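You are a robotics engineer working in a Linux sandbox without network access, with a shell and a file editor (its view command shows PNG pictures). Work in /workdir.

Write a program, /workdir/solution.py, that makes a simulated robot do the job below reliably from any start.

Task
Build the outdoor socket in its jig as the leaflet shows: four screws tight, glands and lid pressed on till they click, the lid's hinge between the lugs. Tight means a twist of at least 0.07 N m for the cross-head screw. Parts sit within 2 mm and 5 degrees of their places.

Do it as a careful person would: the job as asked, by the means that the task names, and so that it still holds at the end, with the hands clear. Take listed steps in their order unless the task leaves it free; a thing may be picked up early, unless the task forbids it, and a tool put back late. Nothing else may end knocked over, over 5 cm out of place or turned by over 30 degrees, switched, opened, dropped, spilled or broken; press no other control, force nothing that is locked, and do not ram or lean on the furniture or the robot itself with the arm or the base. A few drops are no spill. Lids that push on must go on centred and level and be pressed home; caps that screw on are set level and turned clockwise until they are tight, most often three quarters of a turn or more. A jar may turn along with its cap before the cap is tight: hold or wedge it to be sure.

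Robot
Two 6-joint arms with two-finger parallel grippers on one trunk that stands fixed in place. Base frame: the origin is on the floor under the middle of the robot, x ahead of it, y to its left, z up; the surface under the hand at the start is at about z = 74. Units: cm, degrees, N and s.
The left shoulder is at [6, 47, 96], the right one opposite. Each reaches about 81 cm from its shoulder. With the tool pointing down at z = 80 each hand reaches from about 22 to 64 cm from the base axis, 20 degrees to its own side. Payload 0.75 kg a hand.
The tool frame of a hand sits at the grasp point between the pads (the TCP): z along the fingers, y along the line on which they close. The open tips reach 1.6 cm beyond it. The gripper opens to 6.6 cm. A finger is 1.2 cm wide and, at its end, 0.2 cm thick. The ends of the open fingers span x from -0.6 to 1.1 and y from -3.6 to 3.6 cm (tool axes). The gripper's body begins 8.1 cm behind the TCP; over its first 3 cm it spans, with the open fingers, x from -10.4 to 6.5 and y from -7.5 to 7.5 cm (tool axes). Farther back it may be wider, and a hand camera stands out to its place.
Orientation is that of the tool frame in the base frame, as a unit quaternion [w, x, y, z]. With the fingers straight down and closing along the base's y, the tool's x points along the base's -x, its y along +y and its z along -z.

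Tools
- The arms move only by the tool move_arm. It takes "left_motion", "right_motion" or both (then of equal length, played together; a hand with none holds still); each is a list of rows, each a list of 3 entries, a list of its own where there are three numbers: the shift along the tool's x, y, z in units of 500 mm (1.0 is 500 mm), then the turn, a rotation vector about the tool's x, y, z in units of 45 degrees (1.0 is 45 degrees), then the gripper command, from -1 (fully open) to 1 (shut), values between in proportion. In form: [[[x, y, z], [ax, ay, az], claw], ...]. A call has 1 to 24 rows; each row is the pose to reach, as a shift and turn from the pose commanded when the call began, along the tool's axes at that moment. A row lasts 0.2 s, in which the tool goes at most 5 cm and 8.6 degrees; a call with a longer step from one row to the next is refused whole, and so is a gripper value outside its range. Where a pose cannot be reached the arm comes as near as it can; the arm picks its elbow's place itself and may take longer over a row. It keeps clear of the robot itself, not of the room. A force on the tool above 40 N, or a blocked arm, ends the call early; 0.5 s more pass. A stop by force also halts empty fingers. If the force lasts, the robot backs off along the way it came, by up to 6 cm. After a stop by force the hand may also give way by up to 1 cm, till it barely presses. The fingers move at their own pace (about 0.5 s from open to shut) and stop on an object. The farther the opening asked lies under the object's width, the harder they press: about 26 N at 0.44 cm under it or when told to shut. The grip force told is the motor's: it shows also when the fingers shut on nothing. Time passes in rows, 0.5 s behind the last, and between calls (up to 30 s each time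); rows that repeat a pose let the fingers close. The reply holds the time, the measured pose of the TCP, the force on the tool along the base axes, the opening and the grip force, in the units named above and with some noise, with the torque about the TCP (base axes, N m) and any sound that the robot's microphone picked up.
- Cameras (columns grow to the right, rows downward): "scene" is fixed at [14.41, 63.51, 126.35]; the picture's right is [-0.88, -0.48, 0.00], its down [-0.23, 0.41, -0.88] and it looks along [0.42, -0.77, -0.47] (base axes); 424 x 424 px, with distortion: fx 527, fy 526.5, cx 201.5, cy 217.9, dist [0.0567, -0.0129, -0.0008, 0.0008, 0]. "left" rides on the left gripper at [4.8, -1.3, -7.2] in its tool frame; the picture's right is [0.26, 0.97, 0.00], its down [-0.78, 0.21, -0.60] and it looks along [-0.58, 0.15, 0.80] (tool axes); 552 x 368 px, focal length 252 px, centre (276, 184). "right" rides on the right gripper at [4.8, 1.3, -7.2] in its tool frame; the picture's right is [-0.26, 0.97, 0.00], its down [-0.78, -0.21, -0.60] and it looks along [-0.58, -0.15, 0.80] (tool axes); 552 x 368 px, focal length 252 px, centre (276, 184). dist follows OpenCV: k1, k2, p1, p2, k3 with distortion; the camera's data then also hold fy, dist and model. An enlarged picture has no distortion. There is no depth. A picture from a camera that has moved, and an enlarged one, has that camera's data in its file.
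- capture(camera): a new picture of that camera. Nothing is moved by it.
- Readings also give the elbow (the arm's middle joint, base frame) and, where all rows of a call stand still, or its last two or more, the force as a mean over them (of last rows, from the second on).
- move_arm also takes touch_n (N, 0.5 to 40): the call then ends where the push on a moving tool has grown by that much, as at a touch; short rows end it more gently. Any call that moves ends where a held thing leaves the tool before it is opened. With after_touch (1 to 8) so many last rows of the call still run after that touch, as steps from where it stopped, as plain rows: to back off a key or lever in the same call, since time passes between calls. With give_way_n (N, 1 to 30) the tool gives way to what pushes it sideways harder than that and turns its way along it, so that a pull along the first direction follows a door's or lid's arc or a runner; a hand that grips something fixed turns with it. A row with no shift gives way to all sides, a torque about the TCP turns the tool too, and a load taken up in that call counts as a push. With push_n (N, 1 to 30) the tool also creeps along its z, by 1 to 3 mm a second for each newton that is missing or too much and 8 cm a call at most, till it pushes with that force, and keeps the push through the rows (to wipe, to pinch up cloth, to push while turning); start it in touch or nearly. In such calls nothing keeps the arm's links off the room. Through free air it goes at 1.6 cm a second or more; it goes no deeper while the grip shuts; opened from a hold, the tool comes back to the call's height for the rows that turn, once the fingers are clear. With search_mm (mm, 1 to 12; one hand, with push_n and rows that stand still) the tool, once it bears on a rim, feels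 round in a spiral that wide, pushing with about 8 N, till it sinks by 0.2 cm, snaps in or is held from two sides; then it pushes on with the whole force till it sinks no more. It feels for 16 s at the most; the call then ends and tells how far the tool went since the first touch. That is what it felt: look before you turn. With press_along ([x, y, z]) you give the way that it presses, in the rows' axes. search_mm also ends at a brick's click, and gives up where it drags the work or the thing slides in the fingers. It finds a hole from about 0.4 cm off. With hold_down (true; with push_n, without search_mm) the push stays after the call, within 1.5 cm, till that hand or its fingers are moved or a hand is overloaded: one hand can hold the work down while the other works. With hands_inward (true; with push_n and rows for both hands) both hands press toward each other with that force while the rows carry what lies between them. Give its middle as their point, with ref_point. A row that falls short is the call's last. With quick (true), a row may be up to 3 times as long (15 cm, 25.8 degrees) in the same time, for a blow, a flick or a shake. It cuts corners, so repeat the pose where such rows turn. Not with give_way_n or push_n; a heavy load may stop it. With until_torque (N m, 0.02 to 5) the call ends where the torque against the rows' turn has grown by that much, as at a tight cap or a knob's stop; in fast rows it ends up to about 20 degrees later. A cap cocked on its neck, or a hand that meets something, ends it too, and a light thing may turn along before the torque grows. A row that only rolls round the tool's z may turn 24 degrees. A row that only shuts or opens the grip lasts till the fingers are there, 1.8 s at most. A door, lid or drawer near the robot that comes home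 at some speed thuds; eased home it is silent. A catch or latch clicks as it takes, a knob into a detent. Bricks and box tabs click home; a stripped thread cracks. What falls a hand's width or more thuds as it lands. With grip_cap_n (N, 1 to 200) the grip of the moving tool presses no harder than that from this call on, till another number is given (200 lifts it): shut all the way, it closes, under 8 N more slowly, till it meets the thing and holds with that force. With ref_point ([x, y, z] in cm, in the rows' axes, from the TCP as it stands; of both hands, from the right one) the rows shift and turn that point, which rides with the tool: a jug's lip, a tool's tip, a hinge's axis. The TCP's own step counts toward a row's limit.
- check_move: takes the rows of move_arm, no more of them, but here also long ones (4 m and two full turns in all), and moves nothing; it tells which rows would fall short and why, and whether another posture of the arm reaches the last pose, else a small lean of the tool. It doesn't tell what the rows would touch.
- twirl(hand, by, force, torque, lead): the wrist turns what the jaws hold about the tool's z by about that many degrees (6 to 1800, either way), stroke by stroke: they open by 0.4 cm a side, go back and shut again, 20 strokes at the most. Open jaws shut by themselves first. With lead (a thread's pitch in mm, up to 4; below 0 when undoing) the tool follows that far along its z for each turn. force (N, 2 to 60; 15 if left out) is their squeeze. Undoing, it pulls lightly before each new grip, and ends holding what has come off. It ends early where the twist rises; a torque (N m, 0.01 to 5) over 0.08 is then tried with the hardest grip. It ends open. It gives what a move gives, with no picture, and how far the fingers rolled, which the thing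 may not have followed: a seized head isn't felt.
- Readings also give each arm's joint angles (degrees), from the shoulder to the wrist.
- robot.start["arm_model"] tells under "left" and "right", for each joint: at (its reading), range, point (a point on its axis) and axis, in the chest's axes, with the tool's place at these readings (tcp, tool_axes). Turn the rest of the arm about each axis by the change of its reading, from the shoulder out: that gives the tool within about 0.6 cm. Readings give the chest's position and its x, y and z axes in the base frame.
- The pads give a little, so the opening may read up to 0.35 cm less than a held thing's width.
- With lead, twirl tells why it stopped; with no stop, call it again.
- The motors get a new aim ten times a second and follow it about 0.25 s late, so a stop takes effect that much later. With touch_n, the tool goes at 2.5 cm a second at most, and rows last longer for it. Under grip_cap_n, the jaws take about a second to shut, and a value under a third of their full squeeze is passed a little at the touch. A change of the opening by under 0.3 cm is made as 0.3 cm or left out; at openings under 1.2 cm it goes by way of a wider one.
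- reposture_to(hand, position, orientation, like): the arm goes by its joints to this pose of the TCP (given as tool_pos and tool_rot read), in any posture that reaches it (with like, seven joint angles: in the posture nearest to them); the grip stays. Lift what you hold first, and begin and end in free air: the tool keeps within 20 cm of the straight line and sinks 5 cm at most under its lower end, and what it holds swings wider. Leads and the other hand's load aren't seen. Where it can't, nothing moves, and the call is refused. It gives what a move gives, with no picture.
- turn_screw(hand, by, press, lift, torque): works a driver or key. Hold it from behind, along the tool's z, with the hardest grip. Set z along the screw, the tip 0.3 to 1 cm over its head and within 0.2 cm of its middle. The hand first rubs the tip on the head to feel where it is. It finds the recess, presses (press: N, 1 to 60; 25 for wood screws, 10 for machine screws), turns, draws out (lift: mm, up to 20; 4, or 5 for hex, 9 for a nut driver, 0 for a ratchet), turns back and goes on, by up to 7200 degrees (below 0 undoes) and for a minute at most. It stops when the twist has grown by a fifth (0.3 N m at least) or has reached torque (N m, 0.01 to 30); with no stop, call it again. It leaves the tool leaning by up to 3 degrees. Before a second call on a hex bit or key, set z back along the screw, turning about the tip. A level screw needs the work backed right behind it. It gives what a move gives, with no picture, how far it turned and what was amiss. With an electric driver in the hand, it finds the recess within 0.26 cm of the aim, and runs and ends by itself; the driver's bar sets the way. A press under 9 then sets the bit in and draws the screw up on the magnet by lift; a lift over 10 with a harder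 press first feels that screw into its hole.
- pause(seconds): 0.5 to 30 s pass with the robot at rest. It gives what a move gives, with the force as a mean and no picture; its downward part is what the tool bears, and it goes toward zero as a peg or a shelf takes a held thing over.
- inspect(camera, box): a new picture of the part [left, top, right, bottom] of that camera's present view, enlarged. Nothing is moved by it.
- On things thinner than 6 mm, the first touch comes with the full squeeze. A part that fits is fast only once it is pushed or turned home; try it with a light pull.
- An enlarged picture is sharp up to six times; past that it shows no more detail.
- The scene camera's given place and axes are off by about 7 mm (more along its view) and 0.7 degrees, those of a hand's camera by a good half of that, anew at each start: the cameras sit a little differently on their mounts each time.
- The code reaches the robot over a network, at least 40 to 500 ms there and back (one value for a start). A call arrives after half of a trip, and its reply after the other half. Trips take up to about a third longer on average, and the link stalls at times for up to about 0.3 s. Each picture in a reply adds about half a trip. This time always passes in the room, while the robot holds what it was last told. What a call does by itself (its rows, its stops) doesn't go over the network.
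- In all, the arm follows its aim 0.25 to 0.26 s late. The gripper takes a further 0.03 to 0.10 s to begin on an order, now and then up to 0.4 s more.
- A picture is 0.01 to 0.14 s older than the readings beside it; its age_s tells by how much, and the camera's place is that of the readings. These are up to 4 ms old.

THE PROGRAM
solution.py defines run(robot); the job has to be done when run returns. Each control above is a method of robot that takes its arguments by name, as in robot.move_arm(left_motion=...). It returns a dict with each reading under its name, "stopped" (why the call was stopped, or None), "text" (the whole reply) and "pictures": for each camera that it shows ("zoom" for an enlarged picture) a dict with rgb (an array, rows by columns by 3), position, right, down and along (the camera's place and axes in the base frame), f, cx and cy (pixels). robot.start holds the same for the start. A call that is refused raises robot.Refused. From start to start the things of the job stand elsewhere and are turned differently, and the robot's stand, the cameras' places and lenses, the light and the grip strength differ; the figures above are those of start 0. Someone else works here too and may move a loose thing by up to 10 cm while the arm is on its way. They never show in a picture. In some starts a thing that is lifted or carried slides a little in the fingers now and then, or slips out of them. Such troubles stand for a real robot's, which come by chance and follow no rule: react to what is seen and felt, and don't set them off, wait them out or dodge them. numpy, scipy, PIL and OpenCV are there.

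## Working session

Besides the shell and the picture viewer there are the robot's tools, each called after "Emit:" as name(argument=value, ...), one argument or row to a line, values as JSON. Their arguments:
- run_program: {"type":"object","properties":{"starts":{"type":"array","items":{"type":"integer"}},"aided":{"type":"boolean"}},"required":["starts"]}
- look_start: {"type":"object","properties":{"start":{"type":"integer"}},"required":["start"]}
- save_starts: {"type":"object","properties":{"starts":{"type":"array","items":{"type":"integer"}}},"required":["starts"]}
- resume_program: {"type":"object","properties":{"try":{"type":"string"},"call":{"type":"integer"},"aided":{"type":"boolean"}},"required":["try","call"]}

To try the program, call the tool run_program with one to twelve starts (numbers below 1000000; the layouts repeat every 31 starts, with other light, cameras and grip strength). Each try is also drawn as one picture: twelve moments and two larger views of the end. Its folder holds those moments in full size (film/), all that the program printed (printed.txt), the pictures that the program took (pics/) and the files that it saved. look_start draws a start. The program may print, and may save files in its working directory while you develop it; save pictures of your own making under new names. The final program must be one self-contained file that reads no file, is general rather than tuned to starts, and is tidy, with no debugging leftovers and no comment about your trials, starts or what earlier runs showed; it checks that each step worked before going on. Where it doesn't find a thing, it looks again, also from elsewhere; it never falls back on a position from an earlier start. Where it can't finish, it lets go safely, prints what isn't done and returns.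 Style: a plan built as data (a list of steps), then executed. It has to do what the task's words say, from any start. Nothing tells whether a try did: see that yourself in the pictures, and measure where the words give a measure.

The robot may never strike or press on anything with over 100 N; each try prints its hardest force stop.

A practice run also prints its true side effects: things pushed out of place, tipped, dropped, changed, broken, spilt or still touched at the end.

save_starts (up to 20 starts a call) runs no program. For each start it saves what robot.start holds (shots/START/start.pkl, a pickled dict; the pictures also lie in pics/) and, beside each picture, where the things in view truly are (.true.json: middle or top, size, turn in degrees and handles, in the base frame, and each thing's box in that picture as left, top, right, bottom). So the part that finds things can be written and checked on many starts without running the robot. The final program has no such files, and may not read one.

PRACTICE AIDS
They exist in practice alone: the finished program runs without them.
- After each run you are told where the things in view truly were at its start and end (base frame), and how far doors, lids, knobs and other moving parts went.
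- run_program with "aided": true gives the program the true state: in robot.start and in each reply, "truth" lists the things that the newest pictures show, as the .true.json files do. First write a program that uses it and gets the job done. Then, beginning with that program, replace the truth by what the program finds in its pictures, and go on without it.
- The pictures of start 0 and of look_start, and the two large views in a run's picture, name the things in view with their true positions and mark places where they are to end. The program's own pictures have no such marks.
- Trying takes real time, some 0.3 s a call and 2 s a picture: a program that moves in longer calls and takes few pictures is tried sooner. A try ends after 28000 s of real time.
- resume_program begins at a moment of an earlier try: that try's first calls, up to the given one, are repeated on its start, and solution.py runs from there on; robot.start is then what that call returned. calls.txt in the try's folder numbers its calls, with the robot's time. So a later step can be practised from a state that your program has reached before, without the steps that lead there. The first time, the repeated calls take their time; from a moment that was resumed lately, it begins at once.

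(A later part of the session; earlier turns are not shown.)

Emit:
run_program(
  starts=[222,223,224,225,226,227,228,229,230,231,232,233],
  aided=false,
)

```text
start 222: the program ran to its end; ended at 1574 s after 958 calls; force stops 0; side effects: none; picture: runs/074_start222/film.png
truly, at the start (base frame, cm): large socket box middle [51.6, 8.7, 76.5], turned -56.0 degrees; terminal strip middle [65.2, 6.3, 74.7], turned 146.0 degrees; large gasket middle [43.1, 23.2, 75.4], turned -85.0 degrees; large socket insert middle [49.7, 36.6, 76.2], turned -88.0 degrees; large cable gland middle [46.0, -24.7, 75.5], turned 92.0 degrees; large cable gland middle [46.2, -31.9, 75.5], turned 92.0 degrees; cross-head screw middle [41.7, -23.0, 75.2], turned 92.0 degrees; cross-head screw middle [41.8, -26.6, 75.2], turned 92.0 degrees; cross-head screw middle [42.0, -33.8, 75.2], turned 92.0 degrees; large socket lid middle [57.0, 23.2, 74.6], turned -174.0 degrees; electric cross screwdriver middle [59.8, -24.1, 89.9], turned -89.0 degrees; screw stand middle [44.1, -28.5, 74.6], turned -88.0 degrees; way bar (green end pushed in: it drives in; red: o middle [59.3, -24.1, 84.8], slid to 0.5 (shut -0.5, open 0.5); cross screwdriver middle [60.0, -32.4, 84.1], turned -89.0 degrees; electric cross screwdriver shaft middle [59.9, -24.0, 79.5], turned to -0.0 degrees (shut 0.0, open 360.0); gasket rest middle [43.1, 23.2, 74.6], turned -85.0 degrees
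truly, at the end (base frame, cm): large socket box middle [50.4, -5.1, 77.9], turned -90.0 degrees; terminal strip middle [50.5, -5.0, 76.4], turned -1.0 degrees; large gasket middle [50.4, -5.0, 80.5], turned -90.0 degrees; large socket insert middle [50.5, -5.0, 79.9], turned -90.0 degrees; large cable gland middle [50.4, -1.8, 77.3], turned 180.0 degrees; large cable gland middle [50.4, -8.3, 77.3], turned 0.0 degrees; cross-head screw middle [52.7, -2.8, 80.4], turned -159.0 degrees; cross-head screw middle [52.7, -7.3, 80.4], turned -126.0 degrees; cross-head screw middle [48.2, -2.8, 80.4], turned 164.0 degrees; cross-head screw middle [48.2, -7.3, 80.4], turned 158.0 degrees; large socket lid middle [50.4, -5.0, 81.6], turned -89.0 degrees; spring clip middle [45.3, 43.4, 77.7], turned -91.0 degrees; screw stand middle [44.0, -28.4, 74.6], turned -88.0 degrees; gasket rest middle [43.1, 23.1, 74.6], turned -85.0 degrees; electric cross screwdriver middle [60.1, -24.1, 89.9], turned -90.0 degrees; spring clip middle [45.3, 47.7, 77.7], turned -91.0 degrees
truly, parts that move: way bar (green end pushed in: it drives in; red: o slides from -5 (shut) to 5 (open) mm: 5 at the start, 5 to 5 on the way, 5 at the end; electric cross screwdriver shaft turns from 0 (shut) to 360 (open) degrees: -0 at the start, -9472.3 to 0.5 on the way, -9470.7 at the end
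Trying to set the insert on the gasket: there is no free way for the left arm
Trying to set the insert on the gasket: there is no free way for the left arm
The socket is built.

start 223: the program ran to its end; ended at 2173 s after 1162 calls; force stops 0; side effects: none; picture: runs/074_start223/film.png
truly, at the start (base frame, cm): large socket box middle [51.3, 11.2, 76.5], turned 176.0 degrees; terminal strip middle [39.4, 8.5, 74.7], turned -20.0 degrees; large gasket middle [35.2, 23.2, 75.4], turned -61.0 degrees; large socket insert middle [62.7, 8.0, 76.2], turned 77.0 degrees; large cable gland middle [40.0, -16.5, 75.5], turned 105.0 degrees; large cable gland middle [41.9, -23.4, 75.5], turned 105.0 degrees; cross-head screw middle [35.5, -15.8, 75.2], turned 105.0 degrees; cross-head screw middle [36.4, -19.3, 75.2], turned 105.0 degrees; cross-head screw middle [37.4, -22.8, 75.2], turned 105.0 degrees; cross-head screw middle [38.3, -26.2, 75.2], turned 105.0 degrees; large socket lid middle [61.5, 21.3, 74.6], turned 141.0 degrees; screw stand middle [39.1, -20.6, 74.6], turned -75.0 degrees; gasket rest middle [35.2, 23.2, 74.6], turned -61.0 degrees; electric cross screwdriver middle [65.1, -25.2, 89.9], turned -120.0 degrees; cross screwdriver middle [61.0, -32.5, 84.1], turned -120.0 degrees; way bar (green end pushed in: it drives in; red: o middle [64.7, -25.0, 84.8], slid to 0.5 (shut -0.5, open 0.5)
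truly, at the end (base frame, cm): large socket box middle [50.4, -5.0, 77.9], turned -90.0 degrees; terminal strip middle [50.5, -4.9, 76.4], turned -180.0 degrees; large gasket middle [57.7, -8.4, 75.2], turned 159.0 degrees; large socket insert middle [59.1, -20.5, 76.4], turned 141.0 degrees; large cable gland middle [50.4, -1.7, 77.3], turned -180.0 degrees; cross-head screw middle [53.0, -31.1, 74.3], turned -39.0 degrees; large socket lid middle [61.5, 21.3, 74.6], turned 141.0 degrees; gasket rest middle [35.1, 23.3, 74.6], turned -61.0 degrees; screw stand middle [39.2, -20.2, 74.6], turned -74.0 degrees; spring clip middle [45.4, 43.4, 77.7], turned -90.0 degrees; spring clip middle [45.4, 47.8, 77.7], turned -90.0 degrees; cross screwdriver middle [61.1, -32.5, 84.1], turned -121.0 degrees; pillar thumb nut middle [45.4, 52.2, 76.7], turned 90.0 degrees; electric cross screwdriver middle [65.7, -25.2, 89.9], turned -121.0 degrees; peg strip middle [45.4, 50.0, 75.1], turned -90.0 degrees; terminal cover middle [55.9, 39.5, 75.0], turned -90.0 degrees
truly, parts that move: way bar (green end pushed in: it drives in; red: o slides from -5 (shut) to 5 (open) mm: 5 at the start, 5 to 5 on the way, 5 at the end; electric cross screwdriver shaft turns from 0 (shut) to 360 (open) degrees: -0 at the start, -23697.9 to 0.1 on the way, -23696.8 at the end
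Trying to lay the terminal strip into its pocket: the terminal strip slipped out of the fingers
Trying to lay the gasket on the box: the gasket slipped out of the fingers
Trying to stand screw 1 in its hole: screw 1 does not go into its hole
Trying to drive screw 1 tight: screw 1 did not run in tight
Trying to drive screw 1 tight: screw 1 did not run in tight
Trying to drive screw 1 tight: screw 1 did not run in tight
Trying to drive screw 1 tight: screw 1 did not run in tight
Trying to drive screw 1 tight: screw 1 did not run in tight
Trying to drive screw 1 tight: screw 1 did not run in tight
Trying to drive screw 1 tight: screw 1 did not run in tight
Not done: drive screw 1 tight; drive screw 4 tight; drive screw 2 tight; drive screw 3 tight; put the driver back; press the lid on; take the hands clear

start 224: the program ran to its end; ended at 1056 s after 655 calls; force stops 0; side effects: none; picture: runs/074_start224/film.png
truly, at the start (base frame, cm): large socket box middle [46.7, 11.4, 76.5], turned -57.0 degrees; terminal strip middle [32.0, 15.6, 74.7], turned -89.0 degrees; large gasket middle [37.9, 23.6, 75.4], turned -89.0 degrees; large socket insert middle [58.7, -6.4, 76.3], turned 58.0 degrees; large cable gland middle [41.8, -17.9, 75.5], turned 60.0 degrees; large cable gland middle [38.2, -24.2, 75.5], turned 60.0 degrees; cross-head screw middle [39.1, -14.3, 75.2], turned 60.0 degrees; cross-head screw middle [37.3, -17.4, 75.2], turned 60.0 degrees; large socket lid middle [48.4, 24.6, 74.6], turned -127.0 degrees; gasket rest middle [37.9, 23.6, 74.6], turned -89.0 degrees; screw stand middle [38.2, -20.1, 74.6], turned -120.0 degrees; electric cross screwdriver middle [59.7, -25.3, 89.9], turned -68.0 degrees; spring clip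 middle [45.4, 43.4, 77.7], turned -90.0 degrees; way bar (green end pushed in: it drives in; red: o middle [59.3, -25.5, 84.8], slid to 0.5 (shut -0.5, open 0.5); terminal cover middle [55.9, 39.5, 75.0], turned -90.0 degrees; spring clip middle [45.4, 47.8, 77.7], turned -90.0 degrees
truly, at the end (base frame, cm): large socket box middle [50.4, -5.1, 77.9], turned -90.0 degrees; terminal strip middle [50.3, -5.1, 76.4], turned -180.0 degrees; large gasket middle [50.4, -5.0, 80.5], turned -180.0 degrees; large socket insert middle [50.6, -5.1, 79.9], turned -90.0 degrees; large cable gland middle [50.4, -1.8, 77.3], turned 0.0 degrees; cross-head screw middle [43.0, -9.3, 74.3], turned 111.0 degrees; cross-head screw middle [37.3, -17.3, 75.2], turned 59.0 degrees; cross-head screw middle [35.4, -20.3, 75.2], turned 59.0 degrees; cross-head screw middle [33.6, -23.4, 75.2], turned 59.0 degrees; large socket lid middle [48.4, 24.6, 74.6], turned -127.0 degrees; gasket rest middle [37.9, 23.6, 74.6], turned -88.0 degrees; electric cross screwdriver middle [59.7, -25.3, 89.9], turned -68.0 degrees; screw stand middle [38.1, -20.1, 74.6], turned -121.0 degrees; spring clip middle [45.4, 43.4, 77.7], turned -90.0 degrees; way bar (green end pushed in: it drives in; red: o middle [59.3, -25.5, 84.8], slid to 0.5 (shut -0.5, open 0.5); spring clip middle [45.4, 47.8, 77.7], turned -90.0 degrees
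truly, parts that move: way bar (green end pushed in: it drives in; red: o slides from -5 (shut) to 5 (open) mm: 5 at the start, 5 to 5 on the way, 5 at the end; electric cross screwdriver shaft turns from 0 (shut) to 360 (open) degrees: -0 at the start, -0 to -0 on the way, -0 at the end
Trying to lay the gasket on the box: the gasket slipped out of the fingers
Trying to stand screw 1 in its hole: the screw 1 slipped out of the fingers
Trying to stand screw 1 in its hole: no hand gets at screw 1
Trying to stand screw 1 in its hole: no hand gets at screw 1
Trying to stand screw 1 in its hole: no hand gets at screw 1
Trying to stand screw 1 in its hole: no hand gets at screw 1
Trying to stand screw 1 in its hole: no hand gets at screw 1
Trying to stand screw 1 in its hole: no hand gets at screw 1
Not done: stand screw 1 in its hole; stand screw 2 in its hole; stand screw 3 in its hole; stand screw 4 in its hole; drive screw 1 tight; drive screw 4 tight; drive screw 2 tight; drive screw 3 tight; put the driver back; press the lid on; take the hands clear

start 225: the program ran to its end; ended at 1631 s after 918 calls; force stops 0; side effects: none; picture: runs/074_start225/film.png
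truly, at the start (base frame, cm): large socket box middle [31.9, 14.3, 76.5], turned 67.0 degrees; terminal strip middle [38.8, -10.5, 74.7], turned 63.0 degrees; large gasket middle [49.7, 27.7, 75.4], turned -81.0 degrees; large socket insert middle [49.4, 7.5, 76.2], turned -54.0 degrees; large cable gland middle [42.0, -23.4, 75.5], turned 108.0 degrees; large cable gland middle [44.2, -30.2, 75.5], turned 108.0 degrees; cross-head screw middle [37.5, -22.9, 75.2], turned 108.0 degrees; cross-head screw middle [38.5, -26.4, 75.2], turned 108.0 degrees; cross-head screw middle [39.6, -29.8, 75.2], turned 108.0 degrees; cross-head screw middle [40.7, -33.2, 75.2], turned 108.0 degrees; large socket lid middle [61.0, 19.2, 74.6], turned -19.0 degrees; electric cross screwdriver middle [63.9, -22.2, 89.9], turned -76.0 degrees; screw stand middle [41.2, -27.5, 74.6], turned -72.0 degrees; way bar (green end pushed in: it drives in; red: o middle [63.5, -22.3, 84.8], slid to 0.5 (shut -0.5, open 0.5); cross screwdriver middle [66.1, -30.3, 84.1], turned -76.0 degrees; electric cross screwdriver shaft middle [64.0, -22.2, 79.5], turned to -0.0 degrees (shut 0.0, open 360.0)
truly, at the end (base frame, cm): large socket box middle [55.4, -10.0, 77.9], turned -90.0 degrees; terminal strip middle [55.5, -9.9, 76.4], turned 179.0 degrees; large gasket middle [55.4, -10.0, 80.5], turned -90.0 degrees; large socket insert middle [55.6, -10.0, 79.9], turned -90.0 degrees; large cable gland middle [55.5, -6.7, 77.3], turned 0.0 degrees; large cable gland middle [55.4, -13.2, 77.3], turned 0.0 degrees; cross-head screw middle [57.7, -7.7, 80.4], turned -180.0 degrees; cross-head screw middle [57.7, -12.3, 80.4], turned 138.0 degrees; cross-head screw middle [53.2, -7.7, 80.4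], turned 172.0 degrees; cross-head screw middle [53.2, -12.2, 80.4], turned 72.0 degrees; large socket lid middle [55.4, -10.0, 81.6], turned -90.0 degrees; screw stand middle [41.1, -27.5, 74.6], turned -74.0 degrees; spring clip middle [50.4, 38.4, 77.7], turned -90.0 degrees; spring clip middle [50.4, 42.8, 77.7], turned -90.0 degrees; gasket rest middle [49.6, 27.7, 74.6], turned -81.0 degrees; pillar thumb nut middle [50.4, 47.2, 76.7], turned 90.0 degrees
truly, parts that move: way bar (green end pushed in: it drives in; red: o slides from -5 (shut) to 5 (open) mm: 5 at the start, 5 to 5 on the way, 5 at the end; electric cross screwdriver shaft turns from 0 (shut) to 360 (open) degrees: -0 at the start, -9465.8 to -0 on the way, -9465.3 at the end
Trying to press in the left gland: the insert slipped out of the fingers
The socket is built.

start 226: the program ran to its end; ended at 1598 s after 941 calls; force stops 0; side effects: none; picture: runs/074_start226/film.png
truly, at the start (base frame, cm): large socket box middle [41.6, 6.7, 76.5], turned -118.0 degrees; terminal strip middle [46.5, 25.5, 74.7], turned -41.0 degrees; large gasket middle [55.6, 13.3, 75.4], turned -114.0 degrees; large socket insert middle [34.9, -15.0, 76.2], turned 78.0 degrees; large cable gland middle [43.4, -31.6, 75.5], turned 57.0 degrees; large cable gland middle [39.5, -37.7, 75.5], turned 57.0 degrees; cross-head screw middle [40.9, -27.8, 75.2], turned 57.0 degrees; cross-head screw middle [38.9, -30.8, 75.2], turned 57.0 degrees; cross-head screw middle [37.0, -33.8, 75.2], turned 57.0 degrees; cross-head screw middle [35.0, -36.9, 75.2], turned 57.0 degrees; large socket lid middle [59.2, -4.6, 74.6], turned 54.0 degrees; electric cross screwdriver middle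 [57.5, -32.9, 89.9], turned -88.0 degrees; way bar (green end pushed in: it drives in; red: o middle [57.0, -32.9, 84.8], slid to 0.5 (shut -0.5, open 0.5); gasket rest middle [55.6, 13.3, 74.6], turned -114.0 degrees; screw stand middle [39.7, -33.6, 74.6], turned -123.0 degrees; cross screwdriver middle [57.9, -41.2, 84.1], turned -88.0 degrees
truly, at the end (base frame, cm): large socket box middle [50.4, -15.0, 77.9], turned 90.0 degrees; terminal strip middle [50.5, -15.0, 76.4], turned 0.0 degrees; large gasket middle [50.4, -15.0, 80.5], turned 180.0 degrees; large socket insert middle [50.6, -15.0, 79.9], turned -90.0 degrees; large cable gland middle [50.4, -11.8, 77.3], turned -180.0 degrees; large cable gland middle [50.5, -18.3, 77.3], turned -180.0 degrees; cross-head screw middle [52.7, -12.7, 80.4], turned -159.0 degrees; cross-head screw middle [52.7, -17.3, 80.4], turned 54.0 degrees; cross-head screw middle [48.2, -12.7, 80.4], turned -40.0 degrees; cross-head screw middle [48.2, -17.3, 80.4], turned 60.0 degrees; large socket lid middle [50.4, -15.0, 81.6], turned -90.0 degrees; spring clip middle [45.4, 33.4, 77.7], turned -90.0 degrees; screw stand middle [39.7, -33.4, 74.6], turned -124.0 degrees; electric cross screwdriver middle [57.7, -32.6, 89.9], turned -103.0 degrees; spring clip middle [45.4, 37.8, 77.7], turned -90.0 degrees; pillar thumb nut middle [45.4, 42.2, 76.7], turned 90.0 degrees
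truly, parts that move: way bar (green end pushed in: it drives in; red: o slides from -5 (shut) to 5 (open) mm: 5 at the start, 5 to 5 on the way, 5 at the end; electric cross screwdriver shaft turns from 0 (shut) to 360 (open) degrees: -0 at the start, -9780.8 to -0 on the way, -9779.2 at the end
The socket is built.

start 227: the program ran to its end; ended at 1552 s after 944 calls; force stops 0; side effects: none; picture: runs/074_start227/film.png
truly, at the start (base frame, cm): large socket box middle [33.5, -5.6, 76.5], turned 41.0 degrees; terminal strip middle [61.4, 1.9, 74.7], turned -78.0 degrees; large gasket middle [43.7, 33.1, 75.4], turned -89.0 degrees; large socket insert middle [52.3, 8.3, 76.2], turned 1.0 degrees; large cable gland middle [51.5, -21.2, 75.5], turned 88.0 degrees; large cable gland middle [51.2, -28.4, 75.5], turned 88.0 degrees; cross-head screw middle [47.3, -19.3, 75.2], turned 88.0 degrees; cross-head screw middle [47.2, -22.9, 75.2], turned 88.0 degrees; cross-head screw middle [47.1, -26.4, 75.2], turned 88.0 degrees; cross-head screw middle [46.9, -30.0, 75.2], turned 88.0 degrees; large socket lid middle [60.2, 26.1, 74.6], turned -86.0 degrees; electric cross screwdriver middle [61.1, -21.2, 89.9], turned -96.0 degrees; cross screwdriver middle [60.3, -29.5, 84.1], turned -96.0 degrees; way bar (green end pushed in: it drives in; red: o middle [60.6, -21.1, 84.8], slid to 0.5 (shut -0.5, open 0.5); screw stand middle [49.3, -24.8, 74.6], turned -92.0 degrees; electric cross screwdriver shaft middle [61.1, -21.2, 79.5], turned to -0.0 degrees (shut 0.0, open 360.0)
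truly, at the end (base frame, cm): large socket box middle [50.4, -5.0, 77.9], turned 90.0 degrees; terminal strip middle [50.5, -5.0, 76.4], turned 0.0 degrees; large gasket middle [50.4, -5.0, 80.5], turned -90.0 degrees; large socket insert middle [50.6, -4.9, 79.9], turned -90.0 degrees; large cable gland middle [50.4, -1.7, 77.3], turned 0.0 degrees; large cable gland middle [50.4, -8.3, 77.3], turned 0.0 degrees; cross-head screw middle [52.7, -2.7, 80.4], turned -65.0 degrees; cross-head screw middle [52.7, -7.3, 80.4], turned -17.0 degrees; cross-head screw middle [48.2, -2.7, 80.4], turned -21.0 degrees; cross-head screw middle [48.1, -7.3, 80.4], turned -89.0 degrees; large socket lid middle [50.4, -4.9, 81.6], turned -89.0 degrees; gasket rest middle [43.6, 33.1, 74.6], turned -89.0 degrees; spring clip middle [45.4, 43.4, 77.7], turned -90.0 degrees; spring clip middle [45.4, 47.8, 77.7], turned -90.0 degrees; cross screwdriver middle [60.4, -29.5, 84.1], turned -96.0 degrees; screw stand middle [49.3, -25.1, 74.6], turned -93.0 degrees
truly, parts that move: way bar (green end pushed in: it drives in; red: o slides from -5 (shut) to 5 (open) mm: 5 at the start, 5 to 5 on the way, 5 at the end; electric cross screwdriver shaft turns from 0 (shut) to 360 (open) degrees: -0 at the start, -9478.1 to 0.8 on the way, -9477.5 at the end
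Trying to lay the terminal strip into its pocket: the insert slipped out of the fingers
Trying to lay the gasket on the box: the gasket slipped out of the fingers
Trying to lay the gasket on the box: the gasket slipped out of the fingers
Trying to set the insert on the gasket: the insert slipped out of the fingers
Trying to set the insert on the gasket: the insert slipped out of the fingers
The socket is built.

start 228: the program ran to its end; ended at 1714 s after 877 calls; force stops 0; side effects: none; picture: runs/074_start228/film.png
truly, at the start (base frame, cm): large socket box middle [48.7, 5.1, 76.5], turned -105.0 degrees; terminal strip middle [37.7, 18.6, 74.7], turned 130.0 degrees; large gasket middle [47.0, 23.8, 75.4], turned -66.0 degrees; large socket insert middle [39.4, -22.7, 76.2], turned -21.0 degrees; large cable gland middle [54.1, -24.4, 75.5], turned 87.0 degrees; large cable gland middle [53.7, -31.5, 75.5], turned 87.0 degrees; cross-head screw middle [50.0, -22.3, 75.2], turned 87.0 degrees; cross-head screw middle [49.8, -25.9, 75.2], turned 87.0 degrees; cross-head screw middle [49.6, -29.5, 75.2], turned 87.0 degrees; cross-head screw middle [49.4, -33.1, 75.2], turned 87.0 degrees; large socket lid middle [59.5, 15.1, 74.6], turned 176.0 degrees; electric cross screwdriver middle [62.1, -27.5, 89.9], turned -90.0 degrees; way bar (green end pushed in: it drives in; red: o middle [61.6, -27.5, 84.8], slid to 0.5 (shut -0.5, open 0.5); cross screwdriver middle [62.2, -35.8, 84.1], turned -90.0 degrees; screw stand middle [51.9, -27.9, 74.6], turned -93.0 degrees; electric cross screwdriver shaft middle [62.2, -27.5, 79.5], turned to -0.0 degrees (shut 0.0, open 360.0)
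truly, at the end (base frame, cm): large socket box middle [50.4, -10.0, 77.9], turned -90.0 degrees; terminal strip middle [50.5, -9.9, 76.4], turned 0.0 degrees; large gasket middle [50.4, -9.9, 80.5], turned -90.0 degrees; large socket insert middle [50.6, -10.0, 79.9], turned -90.0 degrees; large cable gland middle [50.4, -6.7, 77.3], turned 0.0 degrees; large cable gland middle [50.4, -13.2, 77.3], turned 0.0 degrees; cross-head screw middle [52.7, -7.7, 80.4], turned -113.0 degrees; cross-head screw middle [52.7, -12.2, 80.4], turned -62.0 degrees; cross-head screw middle [48.1, -7.7, 80.4], turned -137.0 degrees; cross-head screw middle [48.1, -12.2, 80.4], turned -104.0 degrees; large socket lid middle [50.4, -10.0, 81.6], turned -90.0 degrees; spring clip middle [45.4, 38.4, 77.7], turned -90.0 degrees; spring clip middle [45.4, 42.8, 77.7], turned -90.0 degrees; gasket rest middle [46.9, 23.8, 74.6], turned -66.0 degrees; pillar thumb nut middle [45.4, 47.2, 76.7], turned 90.0 degrees; electric cross screwdriver middle [62.1, -27.3, 89.9], turned -78.0 degrees
truly, parts that move: way bar (green end pushed in: it drives in; red: o slides from -5 (shut) to 5 (open) mm: 5 at the start, 5 to 5 on the way, 5 at the end; electric cross screwdriver shaft turns from 0 (shut) to 360 (open) degrees: -0 at the start, -9830.8 to -0 on the way, -9830.8 at the end
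The socket is built.

start 229: the program ran to its end; ended at 1619 s after 904 calls; force stops 0; side effects: none; picture: runs/074_start229/film.png
truly, at the start (base frame, cm): large socket box middle [38.4, -6.4, 76.5], turned -95.0 degrees; terminal strip middle [57.0, 5.2, 74.7], turned -121.0 degrees; large gasket middle [36.1, 21.7, 75.4], turned -87.0 degrees; large socket insert middle [38.8, 9.2, 76.2], turned -34.0 degrees; large cable gland middle [50.4, -20.4, 75.5], turned 85.0 degrees; large cable gland middle [49.7, -27.6, 75.5], turned 85.0 degrees; cross-head screw middle [46.4, -18.2, 75.2], turned 85.0 degrees; cross-head screw middle [46.0, -21.8, 75.2], turned 85.0 degrees; cross-head screw middle [45.7, -25.4, 75.2], turned 85.0 degrees; cross-head screw middle [45.4, -29.0, 75.2], turned 85.0 degrees; large socket lid middle [48.8, 25.8, 74.6], turned -80.0 degrees; electric cross screwdriver middle [60.2, -22.3, 89.9], turned -96.0 degrees; cross screwdriver middle [59.4, -30.6, 84.1], turned -96.0 degrees; way bar (green end pushed in: it drives in; red: o middle [59.8, -22.3, 84.8], slid to 0.5 (shut -0.5, open 0.5); gasket rest middle [36.1, 21.7, 74.6], turned -87.0 degrees; screw stand middle [48.1, -23.9, 74.6], turned -95.0 degrees
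truly, at the end (base frame, cm): large socket box middle [50.4, -5.0, 77.9], turned -90.0 degrees; terminal strip middle [50.5, -5.0, 76.4], turned -180.0 degrees; large gasket middle [50.4, -5.0, 80.5], turned -90.0 degrees; large socket insert middle [50.5, -5.0, 79.9], turned -90.0 degrees; large cable gland middle [50.4, -1.8, 77.3], turned 0.0 degrees; large cable gland middle [50.4, -8.3, 77.3], turned 0.0 degrees; cross-head screw middle [52.7, -2.8, 80.4], turned -72.0 degrees; cross-head screw middle [52.7, -7.3, 80.4], turned -19.0 degrees; cross-head screw middle [48.2, -2.8, 80.4], turned -36.0 degrees; cross-head screw middle [48.2, -7.3, 80.4], turned -45.0 degrees; large socket lid middle [50.4, -5.0, 81.6], turned -89.0 degrees; gasket rest middle [36.0, 21.9, 74.6], turned -87.0 degrees; spring clip middle [45.4, 43.4, 77.7], turned -90.0 degrees; electric cross screwdriver middle [60.4, -22.4, 89.9], turned -96.0 degrees; cross screwdriver middle [59.4, -30.7, 84.1], turned -96.0 degrees; spring clip middle [45.4, 47.8, 77.7], turned -90.0 degrees
truly, parts that move: way bar (green end pushed in: it drives in; red: o slides from -5 (shut) to 5 (open) mm: 5 at the start, 5 to 5 on the way, 5 at the end; electric cross screwdriver shaft turns from 0 (shut) to 360 (open) degrees: -0 at the start, -9582.4 to 0.6 on the way, -9581.1 at the end
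The socket is built.

start 230: the program ran to its end; ended at 1523 s after 939 calls; force stops 0; side effects: none; picture: runs/074_start230/film.png
truly, at the start (base frame, cm): large socket box middle [50.4, 9.2, 76.5], turned -70.0 degrees; terminal strip middle [34.0, 29.6, 74.7], turned -116.0 degrees; large gasket middle [39.8, 19.0, 75.4], turned -82.0 degrees; large socket insert middle [38.8, 6.7, 76.2], turned 143.0 degrees; large cable gland middle [47.0, -19.9, 75.5], turned 86.0 degrees; large cable gland middle [46.5, -27.0, 75.5], turned 86.0 degrees; cross-head screw middle [42.9, -17.8, 75.2], turned 86.0 degrees; cross-head screw middle [42.7, -21.3, 75.2], turned 86.0 degrees; cross-head screw middle [42.4, -24.9, 75.2], turned 86.0 degrees; cross-head screw middle [42.2, -28.5, 75.2], turned 86.0 degrees; large socket lid middle [62.4, 15.6, 74.6], turned 136.0 degrees; electric cross screwdriver middle [61.2, -19.1, 89.9], turned -90.0 degrees; screw stand middle [44.7, -23.4, 74.6], turned -94.0 degrees; way bar (green end pushed in: it drives in; red: o middle [60.7, -19.1, 84.8], slid to 0.5 (shut -0.5, open 0.5); gasket rest middle [39.8, 19.0, 74.6], turned -82.0 degrees; cross screwdriver middle [61.3, -27.4, 84.1], turned -90.0 degrees
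truly, at the end (base frame, cm): large socket box middle [50.5, -5.0, 77.9], turned 90.0 degrees; terminal strip middle [50.4, -5.0, 76.4], turned 180.0 degrees; large gasket middle [50.4, -5.0, 80.5], turned 0.0 degrees; large socket insert middle [50.6, -5.0, 79.9], turned -90.0 degrees; large cable gland middle [50.4, -1.8, 77.3], turned 0.0 degrees; large cable gland middle [50.5, -8.3, 77.3], turned 0.0 degrees; cross-head screw middle [52.7, -2.7, 80.4], turned -167.0 degrees; cross-head screw middle [52.7, -7.3, 80.4], turned -109.0 degrees; cross-head screw middle [48.2, -2.7, 80.4], turned 154.0 degrees; cross-head screw middle [48.2, -7.3, 80.4], turned -173.0 degrees; large socket lid middle [50.4, -5.0, 81.6], turned -89.0 degrees; gasket rest middle [39.7, 19.0, 74.6], turned -82.0 degrees; spring clip middle [45.4, 43.4, 77.7], turned -90.0 degrees; screw stand middle [44.9, -23.0, 74.6], turned -94.0 degrees; spring clip middle [45.4, 47.8, 77.7], turned -90.0 degrees; electric cross screwdriver middle [61.3, -19.2, 89.9], turned -90.0 degrees
truly, parts that move: way bar (green end pushed in: it drives in; red: o slides from -5 (shut) to 5 (open) mm: 5 at the start, 5 to 5 on the way, 5 at the end; electric cross screwdriver shaft turns from 0 (shut) to 360 (open) degrees: -0 at the start, -9435.4 to 0.5 on the way, -9434.2 at the end
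The socket is built.

start 231: the program ran to its end; ended at 1900 s after 1059 calls; force stops 0; side effects: none; picture: runs/074_start231/film.png
truly, at the start (base frame, cm): large socket box middle [37.6, 3.3, 76.5], turned 36.0 degrees; terminal strip middle [58.9, 5.9, 74.7], turned -68.0 degrees; large gasket middle [46.7, 27.0, 75.4], turned -81.0 degrees; large socket insert middle [39.5, 16.9, 76.2], turned 11.0 degrees; large cable gland middle [41.5, -18.2, 75.5], turned 64.0 degrees; large cable gland middle [38.3, -24.6, 75.5], turned 64.0 degrees; cross-head screw middle [38.5, -14.7, 75.2], turned 64.0 degrees; cross-head screw middle [36.9, -18.0, 75.2], turned 64.0 degrees; cross-head screw middle [35.3, -21.2, 75.2], turned 64.0 degrees; cross-head screw middle [33.8, -24.4, 75.2], turned 64.0 degrees; large socket lid middle [56.8, 17.1, 74.6], turned -67.0 degrees; screw stand middle [38.0, -20.6, 74.6], turned -116.0 degrees; gasket rest middle [46.7, 27.0, 74.6], turned -81.0 degrees; electric cross screwdriver middle [62.0, -20.3, 89.9], turned -89.0 degrees; way bar (green end pushed in: it drives in; red: o middle [61.5, -20.3, 84.8], slid to 0.5 (shut -0.5, open 0.5); spring clip middle [45.4, 43.4, 77.7], turned -90.0 degrees
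truly, at the end (base frame, cm): large socket box middle [50.4, -5.0, 77.9], turned 90.0 degrees; terminal strip middle [50.4, -5.0, 76.4], turned 180.0 degrees; large gasket middle [50.4, -5.0, 80.5], turned 180.0 degrees; large socket insert middle [50.6, -5.0, 79.9], turned -90.0 degrees; large cable gland middle [50.4, -1.7, 77.3], turned 0.0 degrees; large cable gland middle [50.4, -8.3, 77.3], turned -180.0 degrees; cross-head screw middle [52.7, -2.7, 80.4], turned 111.0 degrees; cross-head screw middle [52.7, -7.3, 80.4], turned -162.0 degrees; cross-head screw middle [48.1, -2.7, 80.4], turned 103.0 degrees; cross-head screw middle [48.2, -7.3, 80.4], turned 38.0 degrees; large socket lid middle [50.4, -5.0, 81.6], turned -91.0 degrees; screw stand middle [38.2, -21.2, 74.6], turned -118.0 degrees; spring clip middle [45.4, 43.4, 77.7], turned -90.0 degrees; gasket rest middle [46.6, 27.1, 74.6], turned -81.0 degrees; spring clip middle [45.4, 47.8, 77.7], turned -90.0 degrees; electric cross screwdriver middle [62.3, -20.0, 89.9], turned -88.0 degrees
truly, parts that move: way bar (green end pushed in: it drives in; red: o slides from -5 (shut) to 5 (open) mm: 5 at the start, 5 to 5 on the way, 5 at the end; electric cross screwdriver shaft turns from 0 (shut) to 360 (open) degrees: -0 at the start, -9444.1 to 1.9 on the way, -9443.2 at the end
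Trying to stand screw 1 in its hole: the screw 1 slipped out of the fingers
Trying to stand screw 1 in its hole: the right arm does not reach where it should
Trying to stand screw 1 in its hole: the right arm does not reach where it should
The socket is built.

start 232: the program ran to its end; ended at 1338 s after 846 calls; force stops 0; side effects: none; picture: runs/074_start232/film.png
truly, at the start (base frame, cm): large socket box middle [34.5, 2.6, 76.5], turned 46.0 degrees; terminal strip middle [56.9, 0.4, 74.7], turned 47.0 degrees; large gasket middle [44.5, 13.0, 75.4], turned -90.0 degrees; large socket insert middle [64.0, 25.3, 76.2], turned 179.0 degrees; large cable gland middle [41.9, -30.4, 75.5], turned 57.0 degrees; large cable gland middle [37.9, -36.4, 75.5], turned 57.0 degrees; cross-head screw middle [39.4, -26.6, 75.2], turned 57.0 degrees; cross-head screw middle [37.4, -29.6, 75.2], turned 57.0 degrees; cross-head screw middle [35.4, -32.6, 75.2], turned 57.0 degrees; cross-head screw middle [33.4, -35.6, 75.2], turned 57.0 degrees; large socket lid middle [55.0, 16.0, 74.6], turned 122.0 degrees; gasket rest middle [44.5, 13.0, 74.6], turned -90.0 degrees; electric cross screwdriver middle [58.1, -29.1, 89.9], turned -88.0 degrees; way bar (green end pushed in: it drives in; red: o middle [57.6, -29.1, 84.8], slid to 0.5 (shut -0.5, open 0.5); screw stand middle [38.2, -32.4, 74.6], turned -123.0 degrees; cross screwdriver middle [58.4, -37.4, 84.1], turned -89.0 degrees
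truly, at the end (base frame, cm): large socket box middle [50.4, -14.9, 77.9], turned -90.0 degrees; terminal strip middle [50.4, -15.0, 76.4], turned 0.0 degrees; large gasket middle [50.4, -15.0, 80.5], turned -90.0 degrees; large socket insert middle [50.5, -14.9, 79.9], turned -90.0 degrees; large cable gland middle [50.4, -11.7, 77.3], turned 180.0 degrees; large cable gland middle [50.4, -18.2, 77.3], turned 180.0 degrees; cross-head screw middle [52.7, -12.7, 80.4], turned 154.0 degrees; cross-head screw middle [52.7, -17.2, 80.4], turned 179.0 degrees; cross-head screw middle [48.1, -12.7, 80.4], turned -56.0 degrees; cross-head screw middle [48.1, -17.2, 80.4], turned 105.0 degrees; large socket lid middle [50.4, -14.9, 81.6], turned -90.0 degrees; spring clip middle [45.4, 33.4, 77.7], turned -90.0 degrees; screw stand middle [38.3, -32.1, 74.6], turned -124.0 degrees; spring clip middle [45.4, 37.8, 77.7], turned -90.0 degrees; electric cross screwdriver middle [58.6, -29.1, 89.9], turned -94.0 degrees; pillar thumb nut middle [45.4, 42.2, 76.7], turned 90.0 degrees
truly, parts that move: way bar (green end pushed in: it drives in; red: o slides from -5 (shut) to 5 (open) mm: 5 at the start, 5 to 5 on the way, 5 at the end; electric cross screwdriver shaft turns from 0 (shut) to 360 (open) degrees: -0 at the start, -9512.5 to 0.2 on the way, -9511.2 at the end
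The socket is built.

start 233: the program ran to its end; ended at 1817 s after 1011 calls; force stops 0; side effects: none; picture: runs/074_start233/film.png
truly, at the start (base frame, cm): large socket box middle [30.8, 3.9, 76.5], turned 41.0 degrees; terminal strip middle [50.5, 17.2, 74.7], turned -91.0 degrees; large gasket middle [38.2, 30.4, 75.4], turned -73.0 degrees; large socket insert middle [59.6, -10.0, 76.2], turned 35.0 degrees; large cable gland middle [43.3, -19.3, 75.5], turned 69.0 degrees; large cable gland middle [40.7, -26.1, 75.5], turned 69.0 degrees; cross-head screw middle [40.0, -16.2, 75.2], turned 69.0 degrees; large socket lid middle [55.9, 9.5, 74.6], turned 80.0 degrees; electric cross screwdriver middle [58.6, -22.7, 89.9], turned -78.0 degrees; way bar (green end pushed in: it drives in; red: o middle [58.2, -22.7, 84.8], slid to 0.5 (shut -0.5, open 0.5); cross screwdriver middle [60.5, -30.8, 84.1], turned -78.0 degrees; screw stand middle [40.1, -22.1, 74.6], turned -111.0 degrees; tool block middle [59.7, -26.8, 77.5], turned -78.0 degrees; gasket rest middle [38.2, 30.4, 74.6], turned -73.0 degrees; spring clip middle [45.4, 43.4, 77.7], turned -90.0 degrees; spring clip middle [45.4, 47.8, 77.7], turned -90.0 degrees
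truly, at the end (base frame, cm): large socket box middle [50.3, -4.9, 77.9], turned -90.0 degrees; terminal strip middle [50.4, -5.0, 76.4], turned 179.0 degrees; large gasket middle [50.3, -4.9, 80.5], turned 90.0 degrees; large socket insert middle [50.5, -4.9, 79.9], turned -90.0 degrees; large cable gland middle [50.3, -1.7, 77.3], turned 0.0 degrees; large cable gland middle [50.3, -8.2, 77.3], turned 180.0 degrees; cross-head screw middle [52.9, -7.4, 81.4], turned -20.0 degrees; cross-head screw middle [37.2, -22.9, 75.2], turned 68.0 degrees; cross-head screw middle [35.9, -26.2, 75.2], turned 68.0 degrees; large socket lid middle [55.9, 9.5, 74.6], turned 80.0 degrees; gasket rest middle [38.1, 30.5, 74.6], turned -72.0 degrees; screw stand middle [39.9, -22.1, 74.6], turned -112.0 degrees; electric cross screwdriver middle [58.6, -22.9, 89.9], turned -68.0 degrees; spring clip middle [45.4, 43.4, 77.7], turned -90.0 degrees; spring clip middle [45.4, 47.8, 77.7], turned -90.0 degrees; way bar (green end pushed in: it drives in; red: o middle [58.2, -23.0, 84.8], slid to 0.5 (shut -0.5, open 0.5)
truly, parts that move: way bar (green end pushed in: it drives in; red: o slides from -5 (shut) to 5 (open) mm: 5 at the start, 5 to 5 on the way, 5 at the end; electric cross screwdriver shaft turns from 0 (shut) to 360 (open) degrees: -0 at the start, -0 to 0.6 on the way, 0.6 at the end
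Trying to stand screw 2 in its hole: the screw 2 does not sit right
Trying to stand screw 2 in its hole: no hand gets at screw 2
Trying to stand screw 2 in its hole: no hand gets at screw 2
Trying to stand screw 2 in its hole: no hand gets at screw 2
Trying to stand screw 2 in its hole: no hand gets at screw 2
Trying to stand screw 2 in its hole: no hand gets at screw 2
Trying to stand screw 2 in its hole: no hand gets at screw 2
Not done: stand screw 2 in its hole; stand screw 3 in its hole; stand screw 4 in its hole; drive screw 1 tight; drive screw 4 tight; drive screw 2 tight; drive screw 3 tight; put the driver back; press the lid on; take the hands clear
```

```bash
cd /workdir; ls; ls runs | tail -20; wc -l src/*.py; for s in 223 224 233; do echo == $s; cat runs/074_start$s/printed.txt | cut -c1-200 | head -40; done
```

```text
dev
pics
runs
shots
solution.py
src
start0
073_start205
073_start206
073_start207
073_start208
073_start209
073_start210
073_start212
073_start214
074_start222
074_start223
074_start224
074_start225
074_start226
074_start227
074_start228
074_start229
074_start230
074_start231
074_start232
074_start233
    97 src/10_geom.py
   144 src/20_shape.py
   232 src/30_vision.py
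   142 src/40_parts.py
   356 src/50_arm.py
   374 src/60_cell.py
   347 src/70_eyes.py
   213 src/80_hands.py
   139 src/83_driver.py
   431 src/85_job.py
    21 src/88_plan.py
    22 src/90_run.py
  2518 total
== 223
Trying to lay the terminal strip into its pocket: the terminal strip slipped out of the fingers
Trying to lay the gasket on the box: the gasket slipped out of the fingers
Trying to stand screw 1 in its hole: screw 1 does not go into its hole
Trying to drive screw 1 tight: screw 1 did not run in tight
Trying to drive screw 1 tight: screw 1 did not run in tight
Trying to drive screw 1 tight: screw 1 did not run in tight
Trying to drive screw 1 tight: screw 1 did not run in tight
Trying to drive screw 1 tight: screw 1 did not run in tight
Trying to drive screw 1 tight: screw 1 did not run in tight
Trying to drive screw 1 tight: screw 1 did not run in tight
Not done: drive screw 1 tight; drive screw 4 tight; drive screw 2 tight; drive screw 3 tight; put the driver back; press the lid on; take the hands clear
== 224
Trying to lay the gasket on the box: the gasket slipped out of the fingers
Trying to stand screw 1 in its hole: the screw 1 slipped out of the fingers
Trying to stand screw 1 in its hole: no hand gets at screw 1
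Trying to stand screw 1 in its hole: no hand gets at screw 1
Trying to stand screw 1 in its hole: no hand gets at screw 1
Trying to stand screw 1 in its hole: no hand gets at screw 1
Trying to stand screw 1 in its hole: no hand gets at screw 1
Trying to stand screw 1 in its hole: no hand gets at screw 1
Not done: stand screw 1 in its hole; stand screw 2 in its hole; stand screw 3 in its hole; stand screw 4 in its hole; drive screw 1 tight; drive screw 4 tight; drive screw 2 tight; drive screw 3 tight
== 233
Trying to stand screw 2 in its hole: the screw 2 does not sit right
Trying to stand screw 2 in its hole: no hand gets at screw 2
Trying to stand screw 2 in its hole: no hand gets at screw 2
Trying to stand screw 2 in its hole: no hand gets at screw 2
Trying to stand screw 2 in its hole: no hand gets at screw 2
Trying to stand screw 2 in its hole: no hand gets at screw 2
Trying to stand screw 2 in its hole: no hand gets at screw 2
Not done: stand screw 2 in its hole; stand screw 3 in its hole; stand screw 4 in its hole; drive screw 1 tight; drive screw 4 tight; drive screw 2 tight; drive screw 3 tight; put the driver back; pres
```

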